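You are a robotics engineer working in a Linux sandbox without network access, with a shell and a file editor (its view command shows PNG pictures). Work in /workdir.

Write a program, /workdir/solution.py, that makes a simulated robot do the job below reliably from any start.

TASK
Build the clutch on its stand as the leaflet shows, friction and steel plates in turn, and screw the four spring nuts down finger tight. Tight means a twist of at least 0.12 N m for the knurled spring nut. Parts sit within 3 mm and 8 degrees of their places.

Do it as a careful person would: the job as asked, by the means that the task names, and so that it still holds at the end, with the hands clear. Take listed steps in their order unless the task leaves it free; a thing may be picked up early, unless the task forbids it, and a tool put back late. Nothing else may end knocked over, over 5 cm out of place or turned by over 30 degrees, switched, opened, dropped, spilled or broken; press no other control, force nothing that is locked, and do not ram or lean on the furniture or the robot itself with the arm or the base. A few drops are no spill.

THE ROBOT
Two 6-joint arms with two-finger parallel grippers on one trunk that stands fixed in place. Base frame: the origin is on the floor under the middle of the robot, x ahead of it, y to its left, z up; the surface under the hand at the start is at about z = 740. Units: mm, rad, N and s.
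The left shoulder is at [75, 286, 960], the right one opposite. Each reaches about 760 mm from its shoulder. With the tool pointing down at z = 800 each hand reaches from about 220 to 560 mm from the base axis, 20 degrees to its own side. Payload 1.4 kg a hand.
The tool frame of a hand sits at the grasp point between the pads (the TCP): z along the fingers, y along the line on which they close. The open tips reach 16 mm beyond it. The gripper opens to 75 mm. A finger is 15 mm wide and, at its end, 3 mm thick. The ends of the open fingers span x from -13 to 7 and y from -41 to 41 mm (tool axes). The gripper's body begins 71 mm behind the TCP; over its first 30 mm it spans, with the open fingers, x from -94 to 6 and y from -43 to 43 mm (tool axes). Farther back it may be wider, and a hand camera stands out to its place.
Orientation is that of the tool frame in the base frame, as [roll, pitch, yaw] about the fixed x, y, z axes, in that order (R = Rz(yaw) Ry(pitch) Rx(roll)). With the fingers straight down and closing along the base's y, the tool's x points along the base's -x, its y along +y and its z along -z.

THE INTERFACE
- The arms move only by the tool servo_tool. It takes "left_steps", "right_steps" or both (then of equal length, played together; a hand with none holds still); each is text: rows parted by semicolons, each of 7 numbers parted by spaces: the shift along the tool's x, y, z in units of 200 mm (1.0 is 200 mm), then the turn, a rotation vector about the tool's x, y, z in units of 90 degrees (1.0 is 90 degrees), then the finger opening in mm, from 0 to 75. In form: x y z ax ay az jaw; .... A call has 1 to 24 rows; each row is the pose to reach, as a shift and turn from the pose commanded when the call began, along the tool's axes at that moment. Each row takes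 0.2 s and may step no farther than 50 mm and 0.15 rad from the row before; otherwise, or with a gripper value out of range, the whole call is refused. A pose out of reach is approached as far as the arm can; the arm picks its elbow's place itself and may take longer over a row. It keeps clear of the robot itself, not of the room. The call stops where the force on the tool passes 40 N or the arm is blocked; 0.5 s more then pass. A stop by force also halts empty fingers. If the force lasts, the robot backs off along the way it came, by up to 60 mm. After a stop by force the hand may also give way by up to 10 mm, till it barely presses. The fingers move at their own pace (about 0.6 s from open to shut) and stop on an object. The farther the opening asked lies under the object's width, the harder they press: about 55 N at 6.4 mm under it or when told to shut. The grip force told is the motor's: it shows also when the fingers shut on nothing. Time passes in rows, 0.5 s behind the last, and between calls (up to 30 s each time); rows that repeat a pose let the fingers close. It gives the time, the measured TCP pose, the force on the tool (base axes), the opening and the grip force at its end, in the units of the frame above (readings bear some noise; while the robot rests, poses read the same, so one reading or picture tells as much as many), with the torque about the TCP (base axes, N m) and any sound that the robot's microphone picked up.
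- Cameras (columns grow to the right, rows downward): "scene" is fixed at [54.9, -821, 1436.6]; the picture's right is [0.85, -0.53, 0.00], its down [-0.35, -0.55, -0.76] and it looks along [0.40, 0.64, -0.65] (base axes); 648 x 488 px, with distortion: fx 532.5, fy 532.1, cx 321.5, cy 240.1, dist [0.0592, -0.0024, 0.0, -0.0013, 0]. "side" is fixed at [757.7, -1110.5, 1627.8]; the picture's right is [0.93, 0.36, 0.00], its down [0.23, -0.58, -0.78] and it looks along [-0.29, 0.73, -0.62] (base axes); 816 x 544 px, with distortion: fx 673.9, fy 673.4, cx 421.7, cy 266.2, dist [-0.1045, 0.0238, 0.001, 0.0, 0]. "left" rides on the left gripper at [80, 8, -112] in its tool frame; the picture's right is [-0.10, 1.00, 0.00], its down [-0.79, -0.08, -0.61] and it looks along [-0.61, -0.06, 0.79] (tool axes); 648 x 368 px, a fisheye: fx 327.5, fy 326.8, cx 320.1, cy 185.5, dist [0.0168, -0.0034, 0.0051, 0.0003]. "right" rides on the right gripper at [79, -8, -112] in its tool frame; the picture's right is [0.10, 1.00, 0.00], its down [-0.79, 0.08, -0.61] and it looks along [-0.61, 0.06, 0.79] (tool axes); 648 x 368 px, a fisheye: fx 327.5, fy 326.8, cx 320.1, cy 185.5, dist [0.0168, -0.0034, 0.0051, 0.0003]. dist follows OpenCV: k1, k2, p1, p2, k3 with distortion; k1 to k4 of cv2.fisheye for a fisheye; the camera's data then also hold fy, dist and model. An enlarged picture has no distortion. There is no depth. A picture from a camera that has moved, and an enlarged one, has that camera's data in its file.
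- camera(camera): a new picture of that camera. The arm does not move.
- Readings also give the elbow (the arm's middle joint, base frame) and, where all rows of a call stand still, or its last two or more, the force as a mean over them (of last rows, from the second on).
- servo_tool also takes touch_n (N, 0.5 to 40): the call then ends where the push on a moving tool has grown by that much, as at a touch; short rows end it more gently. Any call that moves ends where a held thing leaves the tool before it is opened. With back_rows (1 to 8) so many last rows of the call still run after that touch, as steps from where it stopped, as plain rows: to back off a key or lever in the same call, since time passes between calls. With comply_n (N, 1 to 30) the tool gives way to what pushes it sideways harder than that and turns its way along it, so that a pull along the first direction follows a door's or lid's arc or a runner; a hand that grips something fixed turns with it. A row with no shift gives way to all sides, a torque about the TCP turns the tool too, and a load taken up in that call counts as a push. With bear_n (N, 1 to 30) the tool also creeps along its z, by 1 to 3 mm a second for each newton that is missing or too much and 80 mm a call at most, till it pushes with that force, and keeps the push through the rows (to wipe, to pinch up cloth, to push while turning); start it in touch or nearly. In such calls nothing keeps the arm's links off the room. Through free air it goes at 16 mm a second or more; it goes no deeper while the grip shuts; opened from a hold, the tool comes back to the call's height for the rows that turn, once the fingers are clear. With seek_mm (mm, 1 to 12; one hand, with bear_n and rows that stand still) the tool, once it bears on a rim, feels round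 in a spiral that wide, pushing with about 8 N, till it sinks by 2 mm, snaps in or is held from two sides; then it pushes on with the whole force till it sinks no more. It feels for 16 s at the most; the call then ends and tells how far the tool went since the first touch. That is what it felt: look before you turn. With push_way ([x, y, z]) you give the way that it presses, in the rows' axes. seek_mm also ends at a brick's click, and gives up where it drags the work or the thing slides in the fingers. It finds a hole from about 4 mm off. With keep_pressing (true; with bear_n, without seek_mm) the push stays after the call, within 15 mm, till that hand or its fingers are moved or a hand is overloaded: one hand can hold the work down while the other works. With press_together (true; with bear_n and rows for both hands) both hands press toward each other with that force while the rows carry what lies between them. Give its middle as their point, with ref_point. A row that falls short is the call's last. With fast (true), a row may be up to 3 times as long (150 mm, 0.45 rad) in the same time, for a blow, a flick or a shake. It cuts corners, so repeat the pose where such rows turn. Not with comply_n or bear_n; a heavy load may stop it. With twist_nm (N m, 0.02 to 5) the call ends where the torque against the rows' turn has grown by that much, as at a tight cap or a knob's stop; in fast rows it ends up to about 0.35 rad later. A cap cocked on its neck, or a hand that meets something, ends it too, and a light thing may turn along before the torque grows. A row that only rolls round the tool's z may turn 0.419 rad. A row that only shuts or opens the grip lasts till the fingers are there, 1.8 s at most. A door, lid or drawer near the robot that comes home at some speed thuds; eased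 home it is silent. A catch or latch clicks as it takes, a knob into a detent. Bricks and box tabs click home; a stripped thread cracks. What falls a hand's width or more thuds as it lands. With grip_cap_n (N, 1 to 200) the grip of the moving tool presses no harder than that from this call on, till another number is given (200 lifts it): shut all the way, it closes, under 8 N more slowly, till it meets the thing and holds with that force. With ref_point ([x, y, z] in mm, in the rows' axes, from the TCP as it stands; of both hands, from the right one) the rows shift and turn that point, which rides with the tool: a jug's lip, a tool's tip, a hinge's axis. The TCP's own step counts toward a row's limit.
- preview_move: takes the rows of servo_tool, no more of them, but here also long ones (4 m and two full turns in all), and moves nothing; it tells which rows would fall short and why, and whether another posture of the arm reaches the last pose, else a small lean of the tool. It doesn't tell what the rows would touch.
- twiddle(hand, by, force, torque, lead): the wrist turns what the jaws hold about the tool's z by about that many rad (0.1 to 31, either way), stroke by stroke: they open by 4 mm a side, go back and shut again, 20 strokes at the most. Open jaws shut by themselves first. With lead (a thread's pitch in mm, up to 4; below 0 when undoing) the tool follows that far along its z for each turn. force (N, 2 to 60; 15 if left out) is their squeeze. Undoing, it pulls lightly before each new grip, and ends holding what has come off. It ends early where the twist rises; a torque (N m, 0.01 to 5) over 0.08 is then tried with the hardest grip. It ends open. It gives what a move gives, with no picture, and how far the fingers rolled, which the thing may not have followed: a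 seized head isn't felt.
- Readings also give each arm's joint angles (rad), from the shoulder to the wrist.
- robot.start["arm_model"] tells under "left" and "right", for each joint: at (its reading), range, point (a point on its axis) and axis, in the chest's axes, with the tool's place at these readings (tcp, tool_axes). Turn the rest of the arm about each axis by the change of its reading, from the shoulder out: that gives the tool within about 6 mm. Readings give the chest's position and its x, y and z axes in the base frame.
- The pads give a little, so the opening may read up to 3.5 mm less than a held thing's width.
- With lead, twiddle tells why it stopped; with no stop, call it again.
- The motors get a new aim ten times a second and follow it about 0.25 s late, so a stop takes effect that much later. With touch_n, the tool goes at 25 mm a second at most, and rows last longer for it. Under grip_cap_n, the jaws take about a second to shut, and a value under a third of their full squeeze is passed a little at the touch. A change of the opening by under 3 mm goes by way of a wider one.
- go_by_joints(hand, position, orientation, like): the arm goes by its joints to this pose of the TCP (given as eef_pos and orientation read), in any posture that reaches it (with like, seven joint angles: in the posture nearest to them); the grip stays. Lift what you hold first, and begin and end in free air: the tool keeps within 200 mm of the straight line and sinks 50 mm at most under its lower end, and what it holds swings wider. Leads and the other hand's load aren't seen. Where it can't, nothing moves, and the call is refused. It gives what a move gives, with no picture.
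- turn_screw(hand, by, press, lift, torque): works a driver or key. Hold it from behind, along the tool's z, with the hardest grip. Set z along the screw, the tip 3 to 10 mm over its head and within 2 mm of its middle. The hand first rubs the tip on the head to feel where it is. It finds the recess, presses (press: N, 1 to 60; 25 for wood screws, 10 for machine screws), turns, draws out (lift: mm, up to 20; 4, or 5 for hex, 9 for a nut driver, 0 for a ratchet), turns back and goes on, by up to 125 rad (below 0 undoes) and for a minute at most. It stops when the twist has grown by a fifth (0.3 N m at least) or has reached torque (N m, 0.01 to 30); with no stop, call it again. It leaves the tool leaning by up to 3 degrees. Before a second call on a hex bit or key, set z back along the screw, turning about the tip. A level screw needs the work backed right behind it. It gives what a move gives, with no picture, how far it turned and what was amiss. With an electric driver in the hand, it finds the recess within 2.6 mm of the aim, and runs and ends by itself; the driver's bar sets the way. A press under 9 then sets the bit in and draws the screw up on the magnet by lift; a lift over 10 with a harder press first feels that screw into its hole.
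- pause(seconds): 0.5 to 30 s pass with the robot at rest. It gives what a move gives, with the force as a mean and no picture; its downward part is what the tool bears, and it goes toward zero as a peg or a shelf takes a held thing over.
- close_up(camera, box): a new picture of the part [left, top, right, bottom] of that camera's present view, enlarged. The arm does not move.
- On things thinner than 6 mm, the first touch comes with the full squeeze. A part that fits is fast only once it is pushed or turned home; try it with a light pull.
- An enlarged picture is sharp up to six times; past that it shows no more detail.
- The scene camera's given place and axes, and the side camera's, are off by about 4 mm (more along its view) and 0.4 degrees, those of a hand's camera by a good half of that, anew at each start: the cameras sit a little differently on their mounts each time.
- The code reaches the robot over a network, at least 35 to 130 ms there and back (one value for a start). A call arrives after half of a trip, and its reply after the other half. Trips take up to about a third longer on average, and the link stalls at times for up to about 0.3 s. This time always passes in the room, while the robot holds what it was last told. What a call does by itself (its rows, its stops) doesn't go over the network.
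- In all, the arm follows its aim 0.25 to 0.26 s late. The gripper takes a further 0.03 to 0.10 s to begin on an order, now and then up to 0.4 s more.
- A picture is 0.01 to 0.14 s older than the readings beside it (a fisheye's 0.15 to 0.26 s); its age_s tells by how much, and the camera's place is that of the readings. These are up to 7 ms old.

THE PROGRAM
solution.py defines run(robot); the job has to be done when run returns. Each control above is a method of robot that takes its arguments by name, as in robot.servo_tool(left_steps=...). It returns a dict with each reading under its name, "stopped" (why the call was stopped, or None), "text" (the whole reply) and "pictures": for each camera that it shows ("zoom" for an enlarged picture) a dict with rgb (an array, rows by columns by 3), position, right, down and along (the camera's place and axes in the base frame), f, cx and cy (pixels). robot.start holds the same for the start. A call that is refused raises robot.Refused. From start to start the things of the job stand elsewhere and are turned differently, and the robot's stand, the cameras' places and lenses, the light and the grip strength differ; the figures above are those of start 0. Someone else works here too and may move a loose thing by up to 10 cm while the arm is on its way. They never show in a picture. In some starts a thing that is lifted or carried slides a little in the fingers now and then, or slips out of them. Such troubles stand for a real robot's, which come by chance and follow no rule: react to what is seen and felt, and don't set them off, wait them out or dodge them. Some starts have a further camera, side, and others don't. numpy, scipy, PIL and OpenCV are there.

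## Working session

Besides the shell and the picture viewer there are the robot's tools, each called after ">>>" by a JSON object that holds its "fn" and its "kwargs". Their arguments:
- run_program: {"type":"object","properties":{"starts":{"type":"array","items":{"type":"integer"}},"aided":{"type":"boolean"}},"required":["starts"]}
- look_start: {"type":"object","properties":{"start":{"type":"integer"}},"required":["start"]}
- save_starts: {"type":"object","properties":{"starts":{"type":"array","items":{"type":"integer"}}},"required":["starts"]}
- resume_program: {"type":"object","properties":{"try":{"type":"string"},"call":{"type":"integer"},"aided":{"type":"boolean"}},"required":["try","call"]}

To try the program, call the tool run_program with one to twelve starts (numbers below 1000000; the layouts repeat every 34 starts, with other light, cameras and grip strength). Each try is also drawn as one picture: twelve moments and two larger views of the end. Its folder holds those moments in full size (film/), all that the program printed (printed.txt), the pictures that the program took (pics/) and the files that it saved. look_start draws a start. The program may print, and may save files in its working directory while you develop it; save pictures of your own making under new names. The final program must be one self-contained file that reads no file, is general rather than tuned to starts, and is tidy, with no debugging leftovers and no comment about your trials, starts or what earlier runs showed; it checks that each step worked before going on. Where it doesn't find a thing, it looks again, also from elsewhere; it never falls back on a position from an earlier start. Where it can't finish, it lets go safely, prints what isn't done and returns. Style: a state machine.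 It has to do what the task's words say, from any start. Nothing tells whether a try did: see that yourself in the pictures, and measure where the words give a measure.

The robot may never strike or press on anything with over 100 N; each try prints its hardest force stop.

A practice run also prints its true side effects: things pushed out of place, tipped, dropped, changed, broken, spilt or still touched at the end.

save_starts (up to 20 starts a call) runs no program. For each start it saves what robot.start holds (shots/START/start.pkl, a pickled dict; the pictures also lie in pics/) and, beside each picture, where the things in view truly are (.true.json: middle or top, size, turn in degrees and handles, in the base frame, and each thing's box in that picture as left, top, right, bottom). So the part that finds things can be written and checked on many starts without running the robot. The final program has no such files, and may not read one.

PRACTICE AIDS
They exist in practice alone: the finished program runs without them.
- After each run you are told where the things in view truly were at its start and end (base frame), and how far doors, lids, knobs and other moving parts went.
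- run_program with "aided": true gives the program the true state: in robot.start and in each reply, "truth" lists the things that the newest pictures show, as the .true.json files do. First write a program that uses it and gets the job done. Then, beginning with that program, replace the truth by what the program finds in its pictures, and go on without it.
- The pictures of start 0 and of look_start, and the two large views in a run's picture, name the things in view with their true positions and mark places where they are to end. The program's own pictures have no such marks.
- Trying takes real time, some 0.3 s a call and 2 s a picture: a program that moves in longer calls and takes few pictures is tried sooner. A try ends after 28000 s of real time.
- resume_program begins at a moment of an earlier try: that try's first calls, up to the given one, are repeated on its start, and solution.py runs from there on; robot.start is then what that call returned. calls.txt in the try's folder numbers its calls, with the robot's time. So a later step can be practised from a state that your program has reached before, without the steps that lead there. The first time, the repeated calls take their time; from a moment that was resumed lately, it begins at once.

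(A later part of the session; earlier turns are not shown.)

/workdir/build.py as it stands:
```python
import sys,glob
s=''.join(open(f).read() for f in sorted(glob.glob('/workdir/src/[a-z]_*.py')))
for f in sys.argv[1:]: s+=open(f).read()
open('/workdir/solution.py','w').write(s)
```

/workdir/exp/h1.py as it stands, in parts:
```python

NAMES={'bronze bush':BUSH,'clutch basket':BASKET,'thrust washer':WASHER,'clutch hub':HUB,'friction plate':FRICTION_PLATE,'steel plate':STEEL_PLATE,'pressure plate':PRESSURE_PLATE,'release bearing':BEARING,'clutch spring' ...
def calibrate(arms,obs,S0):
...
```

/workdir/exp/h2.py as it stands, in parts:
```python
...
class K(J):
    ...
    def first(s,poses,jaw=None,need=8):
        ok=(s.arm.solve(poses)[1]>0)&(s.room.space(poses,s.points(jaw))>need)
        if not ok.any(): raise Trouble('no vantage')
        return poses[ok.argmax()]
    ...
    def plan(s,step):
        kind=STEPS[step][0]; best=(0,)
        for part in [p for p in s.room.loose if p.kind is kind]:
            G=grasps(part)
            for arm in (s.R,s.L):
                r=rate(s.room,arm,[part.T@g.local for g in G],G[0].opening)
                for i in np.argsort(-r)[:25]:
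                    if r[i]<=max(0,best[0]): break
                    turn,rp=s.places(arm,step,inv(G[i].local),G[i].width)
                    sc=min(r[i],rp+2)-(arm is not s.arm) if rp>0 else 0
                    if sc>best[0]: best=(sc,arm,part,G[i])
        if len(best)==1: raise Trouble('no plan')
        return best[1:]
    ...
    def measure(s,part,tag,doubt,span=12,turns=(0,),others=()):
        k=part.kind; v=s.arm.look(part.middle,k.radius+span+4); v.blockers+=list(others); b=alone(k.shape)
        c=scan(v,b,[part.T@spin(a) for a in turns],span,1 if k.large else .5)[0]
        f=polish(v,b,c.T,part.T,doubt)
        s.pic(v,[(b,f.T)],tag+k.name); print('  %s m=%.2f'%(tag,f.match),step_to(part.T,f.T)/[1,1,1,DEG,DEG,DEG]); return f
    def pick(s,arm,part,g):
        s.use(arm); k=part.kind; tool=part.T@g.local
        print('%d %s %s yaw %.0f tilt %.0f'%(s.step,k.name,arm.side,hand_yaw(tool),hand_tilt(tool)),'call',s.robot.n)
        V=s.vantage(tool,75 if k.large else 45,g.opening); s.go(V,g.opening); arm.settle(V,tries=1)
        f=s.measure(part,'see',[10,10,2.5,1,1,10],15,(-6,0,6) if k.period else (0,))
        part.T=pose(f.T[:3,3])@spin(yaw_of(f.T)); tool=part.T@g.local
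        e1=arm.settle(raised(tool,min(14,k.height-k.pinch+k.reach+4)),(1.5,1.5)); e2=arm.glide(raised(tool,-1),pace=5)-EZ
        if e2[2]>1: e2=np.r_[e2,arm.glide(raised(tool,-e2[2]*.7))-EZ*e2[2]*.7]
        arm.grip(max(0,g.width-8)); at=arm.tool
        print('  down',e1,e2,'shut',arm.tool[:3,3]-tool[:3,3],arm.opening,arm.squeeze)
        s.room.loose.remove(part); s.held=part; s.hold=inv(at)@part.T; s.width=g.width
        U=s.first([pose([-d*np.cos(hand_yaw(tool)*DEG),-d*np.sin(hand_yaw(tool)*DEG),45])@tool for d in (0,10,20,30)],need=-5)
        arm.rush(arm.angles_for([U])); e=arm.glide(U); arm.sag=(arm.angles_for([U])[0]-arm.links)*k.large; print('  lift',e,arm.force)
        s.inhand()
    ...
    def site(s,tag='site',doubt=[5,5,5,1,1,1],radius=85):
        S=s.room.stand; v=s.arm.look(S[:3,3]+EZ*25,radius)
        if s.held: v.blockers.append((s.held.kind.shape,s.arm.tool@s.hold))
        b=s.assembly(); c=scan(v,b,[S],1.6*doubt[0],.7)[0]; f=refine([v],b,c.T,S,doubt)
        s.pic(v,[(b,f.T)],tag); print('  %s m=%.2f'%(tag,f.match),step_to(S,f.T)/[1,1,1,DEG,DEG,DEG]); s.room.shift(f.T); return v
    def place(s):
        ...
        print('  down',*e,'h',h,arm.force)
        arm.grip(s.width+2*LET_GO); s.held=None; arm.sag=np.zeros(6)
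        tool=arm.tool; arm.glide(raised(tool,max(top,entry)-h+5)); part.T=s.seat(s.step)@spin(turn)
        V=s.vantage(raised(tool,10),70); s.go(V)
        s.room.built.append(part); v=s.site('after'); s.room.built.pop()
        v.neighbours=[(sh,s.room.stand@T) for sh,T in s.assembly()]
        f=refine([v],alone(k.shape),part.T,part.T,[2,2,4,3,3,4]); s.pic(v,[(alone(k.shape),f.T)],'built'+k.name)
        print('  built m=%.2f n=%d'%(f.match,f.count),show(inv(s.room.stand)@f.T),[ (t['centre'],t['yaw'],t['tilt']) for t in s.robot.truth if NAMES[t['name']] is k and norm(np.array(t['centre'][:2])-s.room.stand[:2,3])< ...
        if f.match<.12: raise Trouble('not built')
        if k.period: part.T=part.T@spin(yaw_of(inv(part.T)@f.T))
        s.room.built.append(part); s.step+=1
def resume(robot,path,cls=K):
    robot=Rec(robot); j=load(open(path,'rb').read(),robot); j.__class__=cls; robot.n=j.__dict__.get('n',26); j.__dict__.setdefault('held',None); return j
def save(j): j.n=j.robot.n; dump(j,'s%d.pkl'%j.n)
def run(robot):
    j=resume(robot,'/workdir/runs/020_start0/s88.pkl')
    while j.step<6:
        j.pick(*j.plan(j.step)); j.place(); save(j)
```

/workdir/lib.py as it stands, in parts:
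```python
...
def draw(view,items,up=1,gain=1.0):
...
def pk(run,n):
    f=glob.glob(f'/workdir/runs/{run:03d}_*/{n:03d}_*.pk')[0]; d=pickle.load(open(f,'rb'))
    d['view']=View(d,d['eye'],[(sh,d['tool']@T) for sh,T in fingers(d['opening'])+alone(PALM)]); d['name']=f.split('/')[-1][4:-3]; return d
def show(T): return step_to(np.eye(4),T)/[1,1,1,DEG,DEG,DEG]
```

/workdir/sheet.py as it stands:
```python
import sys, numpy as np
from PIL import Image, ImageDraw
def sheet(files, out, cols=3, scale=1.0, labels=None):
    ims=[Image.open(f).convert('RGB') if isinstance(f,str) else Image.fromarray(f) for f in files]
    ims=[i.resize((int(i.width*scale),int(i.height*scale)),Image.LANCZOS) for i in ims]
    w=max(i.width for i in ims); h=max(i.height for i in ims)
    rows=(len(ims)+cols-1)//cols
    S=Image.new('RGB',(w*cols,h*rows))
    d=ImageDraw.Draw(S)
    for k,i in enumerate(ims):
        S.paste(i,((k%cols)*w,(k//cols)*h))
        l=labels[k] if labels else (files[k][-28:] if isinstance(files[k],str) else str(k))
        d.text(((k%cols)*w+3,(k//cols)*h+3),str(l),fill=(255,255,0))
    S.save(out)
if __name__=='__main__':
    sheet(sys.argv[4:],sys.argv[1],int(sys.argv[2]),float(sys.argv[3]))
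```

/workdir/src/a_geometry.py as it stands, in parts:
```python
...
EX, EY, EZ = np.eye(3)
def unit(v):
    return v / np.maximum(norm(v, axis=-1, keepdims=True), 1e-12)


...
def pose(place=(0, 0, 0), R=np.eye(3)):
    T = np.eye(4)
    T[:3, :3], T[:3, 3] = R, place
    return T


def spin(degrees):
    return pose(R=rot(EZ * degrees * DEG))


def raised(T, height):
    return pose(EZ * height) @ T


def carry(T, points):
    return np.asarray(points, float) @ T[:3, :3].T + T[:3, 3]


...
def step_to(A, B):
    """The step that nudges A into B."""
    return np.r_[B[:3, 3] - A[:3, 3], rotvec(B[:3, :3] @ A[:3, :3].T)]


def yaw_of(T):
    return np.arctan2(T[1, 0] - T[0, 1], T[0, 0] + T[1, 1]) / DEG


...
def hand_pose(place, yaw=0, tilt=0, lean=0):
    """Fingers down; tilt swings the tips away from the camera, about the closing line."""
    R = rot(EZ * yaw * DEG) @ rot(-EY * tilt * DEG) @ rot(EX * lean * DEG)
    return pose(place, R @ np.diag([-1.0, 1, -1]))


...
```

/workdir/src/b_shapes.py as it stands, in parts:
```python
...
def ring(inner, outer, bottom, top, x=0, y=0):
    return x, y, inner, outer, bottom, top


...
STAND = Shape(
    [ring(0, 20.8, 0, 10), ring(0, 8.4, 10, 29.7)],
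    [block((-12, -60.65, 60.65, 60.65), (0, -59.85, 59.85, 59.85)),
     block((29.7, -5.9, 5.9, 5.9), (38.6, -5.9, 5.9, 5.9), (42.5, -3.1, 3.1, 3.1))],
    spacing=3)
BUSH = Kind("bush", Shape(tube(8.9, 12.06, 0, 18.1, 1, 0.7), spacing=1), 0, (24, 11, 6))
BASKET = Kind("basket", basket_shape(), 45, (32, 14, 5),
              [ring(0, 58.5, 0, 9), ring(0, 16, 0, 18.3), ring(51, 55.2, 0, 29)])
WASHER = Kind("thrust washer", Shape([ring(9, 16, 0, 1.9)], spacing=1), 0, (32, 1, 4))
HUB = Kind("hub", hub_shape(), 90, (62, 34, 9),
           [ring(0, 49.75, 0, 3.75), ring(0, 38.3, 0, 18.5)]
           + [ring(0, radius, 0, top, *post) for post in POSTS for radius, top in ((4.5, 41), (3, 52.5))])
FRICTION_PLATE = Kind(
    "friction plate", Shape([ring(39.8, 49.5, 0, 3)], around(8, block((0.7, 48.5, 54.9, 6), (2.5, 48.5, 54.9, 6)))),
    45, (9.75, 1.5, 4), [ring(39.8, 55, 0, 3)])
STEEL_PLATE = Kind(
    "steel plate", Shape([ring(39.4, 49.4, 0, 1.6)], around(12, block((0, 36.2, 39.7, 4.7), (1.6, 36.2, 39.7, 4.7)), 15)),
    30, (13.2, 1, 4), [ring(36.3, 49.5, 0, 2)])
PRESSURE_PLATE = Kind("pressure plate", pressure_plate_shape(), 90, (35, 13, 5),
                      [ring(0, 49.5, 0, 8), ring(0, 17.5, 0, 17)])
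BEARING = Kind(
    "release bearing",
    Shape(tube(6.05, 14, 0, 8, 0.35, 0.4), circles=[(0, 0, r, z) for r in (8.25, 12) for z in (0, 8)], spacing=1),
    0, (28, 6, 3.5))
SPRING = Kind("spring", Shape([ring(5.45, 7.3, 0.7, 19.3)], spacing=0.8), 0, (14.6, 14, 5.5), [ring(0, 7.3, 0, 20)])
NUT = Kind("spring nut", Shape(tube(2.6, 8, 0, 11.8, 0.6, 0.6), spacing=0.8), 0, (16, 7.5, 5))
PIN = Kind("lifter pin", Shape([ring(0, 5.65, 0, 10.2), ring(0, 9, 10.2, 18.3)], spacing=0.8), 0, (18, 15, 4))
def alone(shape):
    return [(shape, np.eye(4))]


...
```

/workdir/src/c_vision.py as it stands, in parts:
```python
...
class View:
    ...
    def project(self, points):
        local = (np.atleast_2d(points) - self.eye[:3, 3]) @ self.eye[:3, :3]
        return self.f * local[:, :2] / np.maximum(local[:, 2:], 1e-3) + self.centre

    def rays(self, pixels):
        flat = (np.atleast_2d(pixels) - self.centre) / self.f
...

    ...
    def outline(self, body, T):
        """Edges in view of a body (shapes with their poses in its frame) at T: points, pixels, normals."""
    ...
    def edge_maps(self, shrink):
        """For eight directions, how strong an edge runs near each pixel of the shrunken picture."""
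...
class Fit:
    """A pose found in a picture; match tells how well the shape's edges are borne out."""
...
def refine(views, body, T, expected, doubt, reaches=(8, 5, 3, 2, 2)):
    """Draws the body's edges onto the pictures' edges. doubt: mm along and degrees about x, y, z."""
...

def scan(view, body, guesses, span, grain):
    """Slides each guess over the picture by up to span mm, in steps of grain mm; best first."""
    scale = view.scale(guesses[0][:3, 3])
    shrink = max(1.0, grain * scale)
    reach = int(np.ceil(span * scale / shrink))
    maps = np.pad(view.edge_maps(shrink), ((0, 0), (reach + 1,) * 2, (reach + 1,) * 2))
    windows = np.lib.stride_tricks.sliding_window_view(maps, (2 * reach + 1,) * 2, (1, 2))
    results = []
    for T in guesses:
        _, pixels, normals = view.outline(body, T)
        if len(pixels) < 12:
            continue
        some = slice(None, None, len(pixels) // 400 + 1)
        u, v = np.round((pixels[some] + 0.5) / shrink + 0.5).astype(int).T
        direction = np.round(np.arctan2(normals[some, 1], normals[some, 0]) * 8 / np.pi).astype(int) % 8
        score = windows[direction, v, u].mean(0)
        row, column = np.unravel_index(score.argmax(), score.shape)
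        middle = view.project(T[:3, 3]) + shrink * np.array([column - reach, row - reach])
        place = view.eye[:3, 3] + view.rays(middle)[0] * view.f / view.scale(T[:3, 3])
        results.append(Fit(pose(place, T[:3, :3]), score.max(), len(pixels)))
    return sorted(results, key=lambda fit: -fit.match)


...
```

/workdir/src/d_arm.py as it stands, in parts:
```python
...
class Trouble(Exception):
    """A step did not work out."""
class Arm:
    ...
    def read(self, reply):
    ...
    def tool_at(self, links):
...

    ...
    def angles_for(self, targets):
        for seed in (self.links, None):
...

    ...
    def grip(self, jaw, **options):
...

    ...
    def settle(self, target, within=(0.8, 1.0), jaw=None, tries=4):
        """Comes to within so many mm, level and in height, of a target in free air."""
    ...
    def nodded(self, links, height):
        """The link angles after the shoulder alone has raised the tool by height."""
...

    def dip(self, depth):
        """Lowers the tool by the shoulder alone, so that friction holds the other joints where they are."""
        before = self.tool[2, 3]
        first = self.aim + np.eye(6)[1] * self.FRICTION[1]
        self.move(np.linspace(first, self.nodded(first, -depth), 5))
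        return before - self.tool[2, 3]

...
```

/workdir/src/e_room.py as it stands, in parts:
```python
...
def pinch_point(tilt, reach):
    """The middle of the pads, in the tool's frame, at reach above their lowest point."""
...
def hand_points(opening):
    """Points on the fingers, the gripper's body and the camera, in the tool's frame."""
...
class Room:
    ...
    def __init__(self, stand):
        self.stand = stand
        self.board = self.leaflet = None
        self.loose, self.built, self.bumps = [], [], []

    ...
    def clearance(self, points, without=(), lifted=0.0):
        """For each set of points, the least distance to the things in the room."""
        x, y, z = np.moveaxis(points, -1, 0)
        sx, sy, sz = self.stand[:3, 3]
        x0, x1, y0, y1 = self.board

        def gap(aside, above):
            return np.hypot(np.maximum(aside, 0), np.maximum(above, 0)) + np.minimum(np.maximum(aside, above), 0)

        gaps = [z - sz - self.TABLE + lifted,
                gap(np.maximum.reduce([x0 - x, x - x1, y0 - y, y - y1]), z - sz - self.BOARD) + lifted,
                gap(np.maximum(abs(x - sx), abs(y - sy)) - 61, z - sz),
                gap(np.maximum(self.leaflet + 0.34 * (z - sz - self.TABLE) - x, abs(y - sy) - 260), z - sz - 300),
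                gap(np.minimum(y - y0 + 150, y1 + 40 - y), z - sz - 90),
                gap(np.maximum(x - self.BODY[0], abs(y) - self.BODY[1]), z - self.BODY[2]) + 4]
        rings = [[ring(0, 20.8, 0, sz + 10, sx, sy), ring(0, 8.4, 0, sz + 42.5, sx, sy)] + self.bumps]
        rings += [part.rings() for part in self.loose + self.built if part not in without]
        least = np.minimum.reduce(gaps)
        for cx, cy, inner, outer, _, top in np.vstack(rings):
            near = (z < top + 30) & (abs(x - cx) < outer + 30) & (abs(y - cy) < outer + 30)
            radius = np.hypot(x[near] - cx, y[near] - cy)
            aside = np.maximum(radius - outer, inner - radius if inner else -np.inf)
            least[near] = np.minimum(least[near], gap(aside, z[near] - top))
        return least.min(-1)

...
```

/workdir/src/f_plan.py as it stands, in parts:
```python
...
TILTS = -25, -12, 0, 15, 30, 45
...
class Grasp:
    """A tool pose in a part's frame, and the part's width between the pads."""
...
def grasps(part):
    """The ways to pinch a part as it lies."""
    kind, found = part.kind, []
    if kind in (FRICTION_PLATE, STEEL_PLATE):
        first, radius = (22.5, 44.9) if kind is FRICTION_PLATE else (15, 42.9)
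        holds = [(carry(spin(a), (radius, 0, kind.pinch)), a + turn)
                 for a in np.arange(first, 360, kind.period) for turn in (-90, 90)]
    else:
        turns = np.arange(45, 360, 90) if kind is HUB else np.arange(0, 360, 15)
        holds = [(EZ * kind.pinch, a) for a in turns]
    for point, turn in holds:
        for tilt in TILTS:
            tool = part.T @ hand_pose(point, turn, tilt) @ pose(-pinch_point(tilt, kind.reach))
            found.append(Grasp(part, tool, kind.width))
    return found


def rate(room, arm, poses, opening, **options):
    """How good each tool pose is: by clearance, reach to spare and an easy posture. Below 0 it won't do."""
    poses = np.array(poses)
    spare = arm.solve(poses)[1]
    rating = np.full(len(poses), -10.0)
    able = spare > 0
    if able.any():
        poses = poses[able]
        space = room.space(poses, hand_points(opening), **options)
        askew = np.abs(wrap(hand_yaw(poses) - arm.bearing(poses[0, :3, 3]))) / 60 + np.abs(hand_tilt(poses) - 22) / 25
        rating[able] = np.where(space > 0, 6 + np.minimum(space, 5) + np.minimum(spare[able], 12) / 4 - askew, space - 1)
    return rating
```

```bash
cd /workdir; python3 - <<'E'
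p='src/c_vision.py'; s=open(p).read()
a=s.index('def scan(')
s=s[:a]+'''def scan(view, body, guesses, span, grain, peaks=1):
    """Slides each guess over the picture by up to span mm, in steps of grain mm; best first."""
    scale = view.scale(guesses[0][:3, 3])
    shrink = max(1.0, grain * scale)
    reach = int(np.ceil(span * scale / shrink))
    maps = np.pad(view.edge_maps(shrink), ((0, 0), (reach + 1,) * 2, (reach + 1,) * 2))
    windows = np.lib.stride_tricks.sliding_window_view(maps, (2 * reach + 1,) * 2, (1, 2))
    results = []
    for T in guesses:
        _, pixels, normals = view.outline(body, T)
        if len(pixels) < 12:
            continue
        some = slice(None, None, len(pixels) // 400 + 1)
        u, v = np.round((pixels[some] + 0.5) / shrink + 0.5).astype(int).T
        direction = np.round(np.arctan2(normals[some, 1], normals[some, 0]) * 8 / np.pi).astype(int) % 8
        score = windows[direction, v, u].mean(0)
        for _ in range(peaks):
            row, column = np.unravel_index(score.argmax(), score.shape)
            middle = view.project(T[:3, 3]) + shrink * np.array([column - reach, row - reach])
            place = view.eye[:3, 3] + view.rays(middle)[0] * view.f / view.scale(T[:3, 3])
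            results.append(Fit(pose(place, T[:3, :3]), score.max(), len(pixels)))
            score[max(row - 2, 0):row + 3, max(column - 2, 0):column + 3] = 0
    return sorted(results, key=lambda fit: -fit.match)


def best_of(fits):
    return max(fits, key=lambda fit: fit.match)


def locate(view, body, expected, doubt, span, turns=(0,), grain=0.8, tries=5):
    """Finds a body within span mm across the line of sight, and within its doubt in depth."""
    sight = unit(expected[:3, 3] - view.eye[:3, 3])
    depths = np.arange(-(doubt[2] // 1.5), doubt[2] // 1.5 + 1) * 2.5
    guesses = [pose(sight * depth) @ expected @ spin(turn) for depth in depths for turn in turns]
    starts = [fit.T for fit in scan(view, body, guesses, span, grain, 2)[:tries]] or [expected]
    fit = best_of(refine([view], body, T, pose(expected[:3, 3], T[:3, :3]), doubt, (7, 4, 2.5)) for T in starts)
    return refine([view], body, fit.T, expected @ spin(yaw_of(inv(expected) @ fit.T)), doubt, (3, 2, 2))


def polish(view, body, T, expected, doubt, depths=(-4, -2, 0, 2, 4)):
    """The best of the fits that begin at several depths along the line of sight."""
    sight = unit(T[:3, 3] - view.eye[:3, 3])
    fits = [refine([view], body, pose(sight * depth) @ T, expected, doubt, (8, 5, 3, 2)) for depth in depths]
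    return refine([view], body, best_of(fits).T, expected, doubt, (3, 2, 2))
'''
open(p,'w').write(s)
E
cat > exp/t1.py <<'E'
import sys; sys.path.insert(0,'/workdir')
from lib import *
KINDS={k.name:k for k in (BUSH,BASKET,WASHER,HUB,FRICTION_PLATE,STEEL_PLATE,PRESSURE_PLATE,BEARING,SPRING,NUT,PIN)}
d=pk(21,23); v=d['view']; S=d['stand']
b=alone(STAND)+[(KINDS[n].shape,inv(S)@T) for n,T in d['built']]
t=time.time(); f=locate(v,b,S,[5,5,5,1,1,1],8); print(f.match,show(f.T),time.time()-t)
i1=draw(v,[(b,f.T)])
d=pk(21,49); v=d['view']; T=pose(d['Ts'][0][:3,3]+[5.7,-.9,3.5])@spin(yaw_of(d['Ts'][0])); b=alone(FRICTION_PLATE.shape)
t=time.time(); f=locate(v,b,T,[10,10,4,1,1,10],15,(-6,0,6),1); print(f.match,show(f.T),show(T),time.time()-t)
i2=draw(v,[(b,f.T)])
sheet([i1,i2],'v/a.png',2,1.2)
E
python3 exp/t1.py
```

```text
0.31870372336099345 [ 493.42 -104.78  765.1     0.25   -0.03    1.6 ] 0.28692626953125
0.4518088315147092 [501.76 110.38 760.01   0.53   0.5  -88.91] [507.37 109.9  758.98   0.     0.   -88.61] 0.0796821117401123
```

View /workdir/v/a.png

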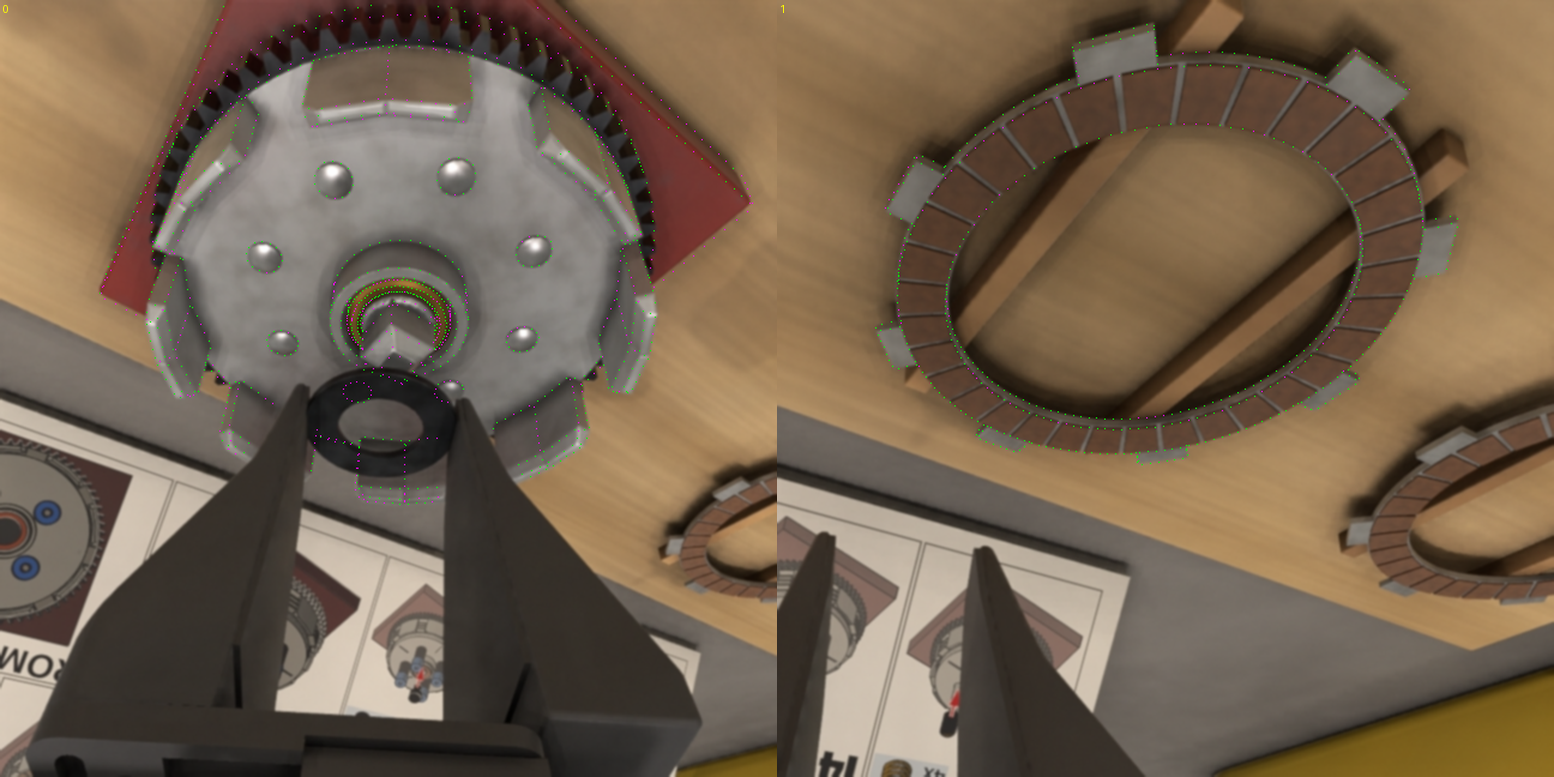

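```bash
cd /workdir; python3 - <<'E'
p='src/e_room.py'; s=open(p).read()
s=s.replace("self.loose, self.built, self.bumps = [], [], []","self.loose, self.built, self.bumps, self.rails = [], [], [], []")
s=s.replace("        rings = [[ring(0, 20.8,","        gaps += [gap(np.maximum(abs(x - cx) - 64, abs(abs(y - cy) - 26) - 3.5), z - top) for cx, cy, top in self.rails]\n        rings = [[ring(0, 20.8,")
open(p,'w').write(s)
p='exp/h2.py'; s=open(p).read()
s=s.replace('''        c=scan(v,b,[part.T@spin(a) for a in turns],span,1 if k.large else .5)[0]
        f=polish(v,b,c.T,part.T,doubt)
''','''        f=locate(v,b,part.T,doubt,span,turns,1 if k.large else .5)
''')
s=s.replace("c=scan(v,b,[S],1.6*doubt[0],.7)[0]; f=refine([v],b,c.T,S,doubt)","f=locate(v,b,S,doubt,2*doubt[0],tries=3)")
s=s.replace("[10,10,2.5,1,1,10],15","[10,10,4,1,1,10],15")
s=s.replace("        if f.match<.12","        if 0 and f.match<.12")
a=s.index('def run(robot)')
s=s[:a]+'''def run(robot):
    j=resume(robot,'/workdir/runs/021_start0/s166.pkl')
    j.room.rails=[(*p.T[:2,3],p.T[2,3]) for p in j.room.loose if p.kind in(FRICTION_PLATE,STEEL_PLATE)]
    while j.step<10:
        j.pick(*j.plan(j.step)); j.place(); save(j)
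'''
open(p,'w').write(s)
E
python3 build.py exp/dev.py exp/h1.py exp/h2.py
```

```text
(no output)
```

>>> {"fn": "resume_program", "kwargs": {"try": "021_start0", "call": 166, "aided": true}}

```text
start 0: the program crashed; ended at 285 s after 18 calls; force stops 0; side effects: none; picture: runs/023_start0/film.png
truly, at the start (base frame, mm): bronze bush middle [540.0, -20.0, 759.0], turned -179.0 degrees; clutch basket middle [357.0, 105.0, 764.0], turned -90.0 degrees; thrust washer middle [313.0, 2.0, 758.0], turned -90.0 degrees; clutch hub middle [295.0, -331.0, 776.0], turned 158.0 degrees; friction plate middle [513.0, 105.0, 758.0], turned -90.0 degrees; steel plate middle [513.0, -470.0, 758.0], turned -90.0 degrees; friction plate middle [513.0, 250.0, 758.0], turned -90.0 degrees; steel plate middle [357.0, -470.0, 758.0], turned -90.0 degrees; friction plate middle [357.0, 250.0, 758.0], turned -90.0 degrees; pressure plate middle [542.0, -334.0, 759.0], turned 31.0 degrees; release bearing middle [247.0, -58.0, 744.0], turned 67.0 degrees; clutch spring middle [240.0, 56.0, 750.0], turned -15.0 degrees; clutch spring middle [434.0, -346.0, 760.0], turned -107.0 degrees; clutch spring middle [416.0, -311.0, 760.0], turned -122.0 degrees; clutch spring middle [437.0, -245.0, 760.0], turned 157.0 degrees; lifter pin middle [418.0, -388.0, 760.0], turned 16.0 degrees
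truly, at the end (base frame, mm): clutch basket middle [497.0, -110.0, 790.0], turned -119.0 degrees; clutch hub middle [496.0, -110.0, 812.0], turned 91.0 degrees; friction plate middle [513.0, 108.0, 758.0], turned -97.0 degrees; steel plate middle [512.0, -471.0, 758.0], turned -89.0 degrees; friction plate middle [505.0, 249.0, 758.0], turned -89.0 degrees; steel plate middle [356.0, -472.0, 758.0], turned -89.0 degrees; friction plate middle [349.0, 248.0, 758.0], turned -89.0 degrees; pressure plate middle [540.0, -334.0, 759.0], turned 31.0 degrees; release bearing middle [247.0, -58.0, 744.0], turned 67.0 degrees; clutch spring middle [240.0, 56.0, 750.0], turned -15.0 degrees; clutch spring middle [432.0, -347.0, 760.0], turned -106.0 degrees; clutch spring middle [414.0, -313.0, 760.0], turned -121.0 degrees; clutch spring middle [434.0, -246.0, 760.0], turned 158.0 degrees; lifter pin middle [417.0, -390.0, 760.0], turned 17.0 degrees; knurled spring nut middle [256.0, -242.0, 745.0], turned -11.0 degrees; knurled spring nut middle [381.0, -24.0, 755.0], turned 35.0 degrees
4 friction plate right yaw 23 tilt 30 call 166
  see m=0.45 [-6.5  1.4  0.9  0.7 -0.   0.4]
  down [1.5 0.3 1.4] [2.6 1.1 2.9 3.1 1.1 2.7] shut [4.1 0.7 3.4] 2.2 0.0
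  lift [-0.7 -1.2 -3.2] [2.6 1.3 0. ]
  hand m=0.09 [ 0.7 -2.4 -4.3 -0.7  0.4  0.4]
  place r=13.1 yaw -6 tilt 32 call 177
  hand m=0.13 [ 4.7 -1.   2.2 -0.3  0.7  0.4]
  site m=0.32 [ 1.  -2.7 -1.1 -0.3  0.2 -0.7]
  align m=0.27 [-1.   1.4  0.6 -0.  -0.1 -0.2]
Traceback (most recent call last):
  File "solution.py", line 1094, in run
    j.pick(*j.plan(j.step)); j.place(); save(j)
                             ~~~~~~~^^
  File "solution.py", line 1067, in place
    gap=arm.tool[2,3]-at(gate)[2,3]; print('    miss',m,'gap %.1f'%gap,s.true(k))
                                                                       ~~~~~~^^^
  File "solution.py", line 1045, in true
    def true(s,k): return [ (t['centre'],t['yaw'],t['tilt']) for t in s.robot.truth if NAMES[t['name']] is k and norm(np.array(t['centre'][:2])-s.room.stand[:2,3])<60][-1:]
                                                                                       ~~~~~^^^^^^^^^^^
KeyError: 'knurled spring nut'
```

```bash
cd /workdir; head -70 runs/023_start0/printed.txt
```

```text
4 friction plate right yaw 23 tilt 30 call 166
  see m=0.45 [-6.5  1.4  0.9  0.7 -0.   0.4]
  down [1.5 0.3 1.4] [2.6 1.1 2.9 3.1 1.1 2.7] shut [4.1 0.7 3.4] 2.2 0.0
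  lift [-0.7 -1.2 -3.2] [2.6 1.3 0. ]
  hand m=0.09 [ 0.7 -2.4 -4.3 -0.7  0.4  0.4]
  place r=13.1 yaw -6 tilt 32 call 177
  hand m=0.13 [ 4.7 -1.   2.2 -0.3  0.7  0.4]
  site m=0.32 [ 1.  -2.7 -1.1 -0.3  0.2 -0.7]
  align m=0.27 [-1.   1.4  0.6 -0.  -0.1 -0.2]
Traceback (most recent call last):
  File "solution.py", line 1094, in run
    j.pick(*j.plan(j.step)); j.place(); save(j)
                             ~~~~~~~^^
  File "solution.py", line 1067, in place
    gap=arm.tool[2,3]-at(gate)[2,3]; print('    miss',m,'gap %.1f'%gap,s.true(k))
                                                                       ~~~~~~^^^
  File "solution.py", line 1045, in true
    def true(s,k): return [ (t['centre'],t['yaw'],t['tilt']) for t in s.robot.truth if NAMES[t['name']] is k and norm(np.array(t['centre'][:2])-s.room.stand[:2,3])<60][-1:]
                                                                                       ~~~~~^^^^^^^^^^^
KeyError: 'knurled spring nut'
```

```bash
cd /workdir; python3 - <<'E'
p='src/f_plan.py'; s=open(p).read()
a=s.index('    kind, found = part.kind, []'); b=s.index('def rate(')
s=s[:a]+'''    kind, found = part.kind, []
    if kind in (FRICTION_PLATE, STEEL_PLATE):
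        rims = [(0, 39.8, 54.9), (22.5, 39.8, 49.5)] if kind is FRICTION_PLATE else [(15, 36.2, 49.4), (0, 39.4, 49.4)]
        holds = [(carry(spin(a), ((inner + outer) / 2, 0, kind.pinch)), a + turn, outer - inner)
                 for first, inner, outer in rims for a in np.arange(first, 360, kind.period) for turn in (-90, 90)]
    else:
        turns = np.arange(45, 360, 90) if kind is HUB else np.arange(0, 360, 15)
        holds = [(EZ * kind.pinch, a, kind.width) for a in turns]
    for point, turn, width in holds:
        for tilt in TILTS:
            tool = part.T @ hand_pose(point, turn, tilt) @ pose(-pinch_point(tilt, kind.reach))
            found.append(Grasp(part, tool, width))
    return found


'''+s[b:]
s=s.replace("6 + np.minimum(space, 5) +","2 + 3 * np.minimum(space, 3) +")
s=s.replace("        space = room.space(poses, hand_points(opening), **options)\n","""        opening = np.broadcast_to(opening, len(able))[able]
        space = np.zeros(len(poses))
        for jaw in set(opening):
            space[opening == jaw] = room.space(poses[opening == jaw], hand_points(jaw), **options)
""")
open(p,'w').write(s)
p='src/b_shapes.py'; s=open(p).read()
s=s.replace("45, (9.75, 1.5, 4)","45, (9.75, 1.5, 4.5)").replace("30, (13.2, 1, 4)","30, (13.2, 0.8, 4.2)")
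open(p,'w').write(s)
p='exp/h1.py'; s=open(p).read()
s=s.replace("'lifter pin':PIN}","'lifter pin':PIN,'knurled spring nut':NUT}")
open(p,'w').write(s)
p='exp/h2.py'; s=open(p).read()
s=s.replace("G[0].opening)","[g.opening for g in G])")
a=s.index("        e1=arm.settle(raised(tool,min(14"); b=s.index("        arm.grip(max(0,g.width-8))")
s=s[:a]+'''        up=min(14,k.height-k.pinch+k.reach+4)
        for i in range(4):
            e1=arm.settle(arm.tool_at(arm.nodded(arm.angles_for([tool])[0],up)),(1.5,2),tries=2)
            f=s.measure(part,'hover',[3,3,2,1,1,3],5); part.T=pose(f.T[:3,3])@spin(yaw_of(f.T)); tool=part.T@g.local
            gap=arm.tool[2,3]-tool[2,3]; e1=step_to(tool,arm.tool_at(arm.nodded(arm.links,-gap)))[:3]
            if norm(e1[:2])<1.8: break
        e2=[arm.dip(gap+.5)-gap]
        gap=arm.tool[2,3]-tool[2,3]
        if gap>1: e2.append(arm.dip(gap,False)-gap)
        e2=np.array(e2)
'''+s[b:]
s=s.replace("        s.room.loose.remove(part);","        if arm.opening<g.width-4: s.measure(part,'missed',[3,3,2,1,1,3],5); raise Trouble('missed')\n        s.room.loose.remove(part);")
open(p,'w').write(s)
p='src/d_arm.py'; s=open(p).read()
s=s.replace("def dip(self, depth):","def dip(self, depth, slack=True):").replace("first = self.aim + np.eye(6)[1] * self.FRICTION[1]","first = self.aim + np.eye(6)[1] * self.FRICTION[1] * slack")
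open(p,'w').write(s)
E
python3 build.py exp/dev.py exp/h1.py exp/h2.py
```

```text
(no output)
```

>>> {"fn": "resume_program", "kwargs": {"try": "021_start0", "call": 166, "aided": true}}

```text
start 0: the program crashed; ended at 503 s after 149 calls; force stops 0; side effects: none; picture: runs/024_start0/film.png
truly, at the start (base frame, mm): bronze bush middle [540.0, -20.0, 759.0], turned -179.0 degrees; clutch basket middle [357.0, 105.0, 764.0], turned -90.0 degrees; thrust washer middle [313.0, 2.0, 758.0], turned -90.0 degrees; clutch hub middle [295.0, -331.0, 776.0], turned 158.0 degrees; friction plate middle [513.0, 105.0, 758.0], turned -90.0 degrees; steel plate middle [513.0, -470.0, 758.0], turned -90.0 degrees; friction plate middle [513.0, 250.0, 758.0], turned -90.0 degrees; steel plate middle [357.0, -470.0, 758.0], turned -90.0 degrees; friction plate middle [357.0, 250.0, 758.0], turned -90.0 degrees; pressure plate middle [542.0, -334.0, 759.0], turned 31.0 degrees; release bearing middle [247.0, -58.0, 744.0], turned 67.0 degrees; clutch spring middle [240.0, 56.0, 750.0], turned -15.0 degrees; clutch spring middle [434.0, -346.0, 760.0], turned -107.0 degrees; clutch spring middle [416.0, -311.0, 760.0], turned -122.0 degrees; clutch spring middle [437.0, -245.0, 760.0], turned 157.0 degrees; lifter pin middle [418.0, -388.0, 760.0], turned 16.0 degrees
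truly, at the end (base frame, mm): clutch basket middle [496.0, -111.0, 790.0], turned -119.0 degrees; clutch hub middle [496.0, -111.0, 812.0], turned 91.0 degrees; friction plate middle [496.0, -111.0, 790.0], turned -164.0 degrees; steel plate middle [491.0, -111.0, 805.0], turned 28.0 degrees; friction plate middle [490.0, -114.0, 812.0], turned -171.0 degrees; steel plate middle [452.0, -115.0, 810.0], turned 13.0 degrees; friction plate middle [489.0, -113.0, 808.0], turned -172.0 degrees; pressure plate middle [540.0, -334.0, 759.0], turned 31.0 degrees; release bearing middle [247.0, -58.0, 744.0], turned 67.0 degrees; clutch spring middle [240.0, 56.0, 750.0], turned -15.0 degrees; clutch spring middle [432.0, -348.0, 760.0], turned -106.0 degrees; clutch spring middle [414.0, -313.0, 760.0], turned -121.0 degrees; clutch spring middle [434.0, -247.0, 760.0], turned 158.0 degrees; lifter pin middle [417.0, -390.0, 760.0], turned 17.0 degrees; knurled spring nut middle [256.0, -242.0, 745.0], turned -11.0 degrees; knurled spring nut middle [381.0, -24.0, 755.0], turned 35.0 degrees
99.0, -107.0, 813.0], 31.0, 1)]
  align m=0.21 [ 0.  -0.1  0.2 -0.2 -0.1 -0.3]
    miss [ 1.   2.1 -0.1  0.3 -0.1  0.4] gap 7.5 [([499.0, -107.0, 813.0], 30.0, 1)]
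  down h 42.5 [-1.2  1.7  6.4]
  after m=0.17 [-1.2  3.3  0.2  0.5 -0.   0.8]
  built m=0.14 n=367 [ 0.8  0.3 30.  -0.5  0.5 29.5] [([491.0, -110.0, 805.0], 28.0, 1), ([455.0, -120.0, 810.0], 21.0, 7)]
8 friction plate left yaw 1 tilt 30 call 282
  see m=0.43 [-5.8  2.7 -2.6  0.4  0.1  0.4]
  hover m=0.43 [-0.7  0.6 -0.4  0.5  0.3  0.2]
  down [ 0.4 -0.1  0.1] [0.9] shut [-0.4 -0.1 -0.8] 14.3 37.7
  lift [-0.4  0.8  1.4] [-1.3 -0.4 -0.3]
  hand m=0.42 [-0.2 -0.2 -0.2  0.7  0.2 -0.2]
  place r=7.9 yaw -74 tilt 30 call 292
  hand m=0.50 [ 0.1 -0.1 -0.  -0.  -0.  -0.1]
  site m=0.18 [-0.9 -2.2  1.8  0.1 -0.2  0.5]
  align m=0.18 [-1.8 -0.1 -0.4 -0.1  0.   0.3]
    miss [ 2.2 -2.3  0.1 -0.3 -0.1 -0.5] gap 8.5 [([493.0, -112.0, 807.0], -167.0, 1)]
  align m=0.17 [-0.3 -0.  -0.7  0.  -0.  -0.4]
    miss [ 1.6 -1.7  0.4 -0.2 -0.4  0.4] gap 8.2 [([493.0, -112.0, 808.0], -167.0, 0)]
  align m=0.16 [ 0.8  0.2  0.1  0.  -0.1  0.2]
    miss [ 0.9 -2.1  0.1 -0.4 -0.1 -0.1] gap 7.4 [([492.0, -112.0, 808.0], -167.0, 2)]
  align m=0.17 [ 0.7  0.7 -0.3  0.1  0.   0.2]
    miss [-0.2 -1.5 -0.1 -0.4  0.  -0.3] gap 7.1 [([492.0, -112.0, 808.0], -167.0, 2)]
  align m=0.18 [ 0.2 -0.9  0.7  0.1  0.  -0. ]
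    miss [-0.5 -0.7  0.  -0.4 -0.1 -0.1] gap 6.6 [([492.0, -112.0, 808.0], -167.0, 2)]
  down h 42 [ 0.  -0.7  2.7]
  after m=0.21 [ 1.   0.4 -0.3 -0.5  0.7 -0.2]
  built m=0.18 n=430 [  -1.1    0.6   33.3   -0.2    0.1 -165. ] [([496.0, -111.0, 790.0], -164.0, 0), ([490.0, -114.0, 812.0], -171.0, 3), ([489.0, -113.0, 808.0], -172.0, 1)]
9 pressure plate right yaw -13 tilt 15 call 313
Traceback (most recent call last):
  File "solution.py", line 1106, in run
    j.pick(*j.plan(j.step)); j.place(); save(j)
    ~~~~~~^^^^^^^^^^^^^^^^^
  File "solution.py", line 1034, in pick
    V=s.vantage(tool,75 if k.large else 45,g.opening); s.go(V,g.opening); arm.settle(V,tries=1)
                                                                          ~~~~~~~~~~^^^^^^^^^^^
  File "solution.py", line 636, in settle
    raise Trouble("something is in the hand's way")
<run_path>.Trouble: something is in the hand's way
```

```bash
cd /workdir; head -60 runs/024_start0/printed.txt
```

```text
4 friction plate right yaw 91 tilt 30 call 166
  see m=0.45 [-7.2  2.3  1.2  0.7 -0.1  0.5]
  hover m=0.47 [-1.   0.8  1.4  0.6 -0.1  0.1]
  down [ 1.1 -1.2  0.1] [1.1] shut [ 0.8 -1.1 -1.5] 14.4 43.4
  lift [-2.1 -0.7 -6. ] [2.9 3.2 0. ]
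  hand m=0.45 [ 0.5 -0.1 -1.9  0.8 -0.9 -0. ]
  place r=12.1 yaw 18 tilt 30 call 177
  hand m=0.47 [-0. -0.  0.  0.  0.  0.]
  site m=0.31 [-0.2  0.2 -0.3  0.   0.2 -0.2]
  align m=0.27 [-0.2  0.   0.2 -0.  -0.1 -0.1]
    miss [ 0.9  0.2 -0.   0.   0.   0.3] gap 4.6 [([499.0, -109.0, 810.0], -163.0, 1)]
  down h 42 [ 0.8  0.8 -0.6]
  after m=0.30 [-0.8 -0.8  0.6  0.1  0.4  0. ]
  built m=0.42 n=241 [   0.7    0.5   22.2    0.3   -0.4 -166.2] [([496.0, -110.0, 790.0], -165.0, 0)]
5 steel plate right yaw -89 tilt 30 call 189
  see m=0.47 [-0.5 -4.1 -1.2 -0.7 -0.3  0.6]
  hover m=0.46 [-0.4 -0.8  0.8 -0.8 -0.3 -0. ]
  down [0.1 0.3 0.1] [-1.8  3.1] shut [-1.4  0.7 -3.1] 12.4 54.5
  lift [-1.2  1.5 -5.4] [-0.7 -0.2 -0.6]
  hand m=0.38 [ 0.6 -0.6 -0.7 -0.9  0.3  0.9]
  place r=-2.5 yaw 31 tilt 29 call 201
  hand m=0.37 [-0.1 -0.  -0.1  0.  -0.1 -0.2]
  site m=0.27 [ 0.5 -0.9 -0.1 -0.2  0.1 -0.1]
  align m=0.25 [ 0.8 -0.5 -1.2 -0.1 -0.1 -0.4]
    miss [-0.7  1.4 -0.4  0.5  0.3  0.4] gap 6.3 [([497.0, -108.0, 812.0], 32.0, 1)]
  align m=0.26 [ 0.1 -0.1 -0.1 -0.1 -0.1 -0.3]
    miss [-0.9  1.  -0.2  0.5 -0.2  0.3] gap 6.4 [([497.0, -108.0, 812.0], 31.0, 1)]
  align m=0.27 [-0.  -0.1 -0.1 -0.1 -0.1 -0.2]
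    miss [-0.7  1.  -0.3  0.1  0.4  0.2] gap 6.5 [([497.0, -108.0, 812.0], 31.0, 1)]
  align m=0.27 [ 0.1 -0.   0.2 -0.   0.  -0. ]
    miss [-0.2  1.2  0.  -0.1  0.   0.1] gap 6.6 [([498.0, -108.0, 813.0], 31.0, 1)]
  align m=0.27 [-0.1 -0.2 -0.1 -0.  -0.  -0.1]
    miss [-0.   1.5 -0.1  0.2  0.1  0.2] gap 6.6 [([498.0, -108.0, 812.0], 31.0, 1)]
  align m=0.27 [ 0.2 -0.1 -0.  -0.1 -0.  -0.2]
    miss [ 0.5  2.2 -0.2  0.4 -0.1  0.5] gap 6.5 [([499.0, -107.0, 812.0], 31.0, 1)]
  down h 42.5 [-1.4  0.4  3.9]
  after m=0.22 [-0.6  2.1  0.1  0.2  0.1  0.4]
  built m=0.18 n=324 [-0.6 -0.  25.1  0.3  0.6 28.3] [([493.0, -107.0, 805.0], 31.0, 1)]
6 friction plate right yaw 91 tilt 30 call 223
  see m=0.45 [-10.6   2.4   4.9   1.2   0.4   0.6]
  hover m=0.49 [ 0.6 -0.   0.5  1.2  0.4 -0.2]
  down [0. 1. 0.] [-3.2 -1.7] shut [-0.4  0.1  1.5] 14.4 41.8
  lift [ 0.5 -1.8  5.9] [-2.3 -1.9 -0.5]
  hand m=0.48 [-0.7 -0.1 -0.7  1.3  0.5 -0.1]
  place r=12.6 yaw 16 tilt 29 call 235
  hand m=0.49 [ 0.1  0.  -0.   0.  -0.   0.1]
  site m=0.18 [ 0.1  0.   0.7 -0.  -0.2  0.2]
  align m=0.22 [-0.4 -0.7 -0.4  0.  -0.1 -0.2]
    miss [ 1.4  0.6 -0.1  0.1  0.   0.4] gap 4.2 [([499.0, -109.0, 810.0], -164.0, 1)]
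  align m=0.23 [-0.   0.6  0.3 -0.1  0.   0.1]
    miss [ 0.5 -0.  -0.1  0.2 -0.  -0.1] gap 4.2 [([498.0, -110.0, 810.0], -164.0, 1)]
  down h 42 [-0.2 -0.1  0.3]
  after m=0.21 [-0.4 -0.9  1.   0.6  0.6  0. ]
  built m=0.15 n=255 [   0.2    0.3   27.4   -0.1   -0.5 -166.6] [([496.0, -110.0, 790.0], -165.0, 0), ([498.0, -109.0, 807.0], -164.0, 1)]
7 steel plate right yaw -89 tilt 30 call 248
  see m=0.49 [-2.1 -6.7 -1.6 -0.8 -0.1  0.5]
  hover m=0.45 [-0.4  0.4 -0.  -0.8 -0.   0. ]
  down [-0.2  0.3  0.1] [2.4] shut [-1.1 -0.1 -2.4] 12.5 53.2
  lift [-1.7  0.4 -3.2] [ 1.  -0.8 -1. ]
  hand m=0.37 [ 0.8 -0.9  0.2 -1.   0.2  0.4]
```

```bash
cd /workdir; R=runs/024_start0; ls $R | grep jpg | tr '\n' ' '
```

```text
049_seefrictionplate.jpg 050_hoverfrictionplate.jpg 051_handfrictionplate.jpg 052_handfrictionplate.jpg 053_site.jpg 054_align.jpg 055_after.jpg 056_builtfrictionplate.jpg 057_seesteelplate.jpg 058_hoversteelplate.jpg 059_handsteelplate.jpg 060_handsteelplate.jpg 061_site.jpg 062_align.jpg 063_align.jpg 064_align.jpg 065_align.jpg 066_align.jpg 067_align.jpg 068_after.jpg 069_builtsteelplate.jpg 070_seefrictionplate.jpg 071_hoverfrictionplate.jpg 072_handfrictionplate.jpg 073_handfrictionplate.jpg 074_site.jpg 075_align.jpg 076_align.jpg 077_after.jpg 078_builtfrictionplate.jpg 079_seesteelplate.jpg 080_hoversteelplate.jpg 081_handsteelplate.jpg 082_handsteelplate.jpg 083_site.jpg 084_align.jpg 085_align.jpg 086_align.jpg 087_align.jpg 088_align.jpg 089_align.jpg 090_after.jpg 091_builtsteelplate.jpg 092_seefrictionplate.jpg 093_hoverfrictionplate.jpg 094_handfrictionplate.jpg 095_handfrictionplate.jpg 096_site.jpg 097_align.jpg 098_align.jpg 099_align.jpg 100_align.jpg 101_align.jpg 102_after.jpg 103_builtfrictionplate.jpg 
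```

```bash
cd /workdir; R=runs/024_start0; python3 sheet.py v/a.png 3 0.8 $R/054_align.jpg $R/056_builtfrictionplate.jpg $R/060_handsteelplate.jpg $R/062_align.jpg $R/067_align.jpg $R/069_builtsteelplate.jpg
```

```text
(no output)
```

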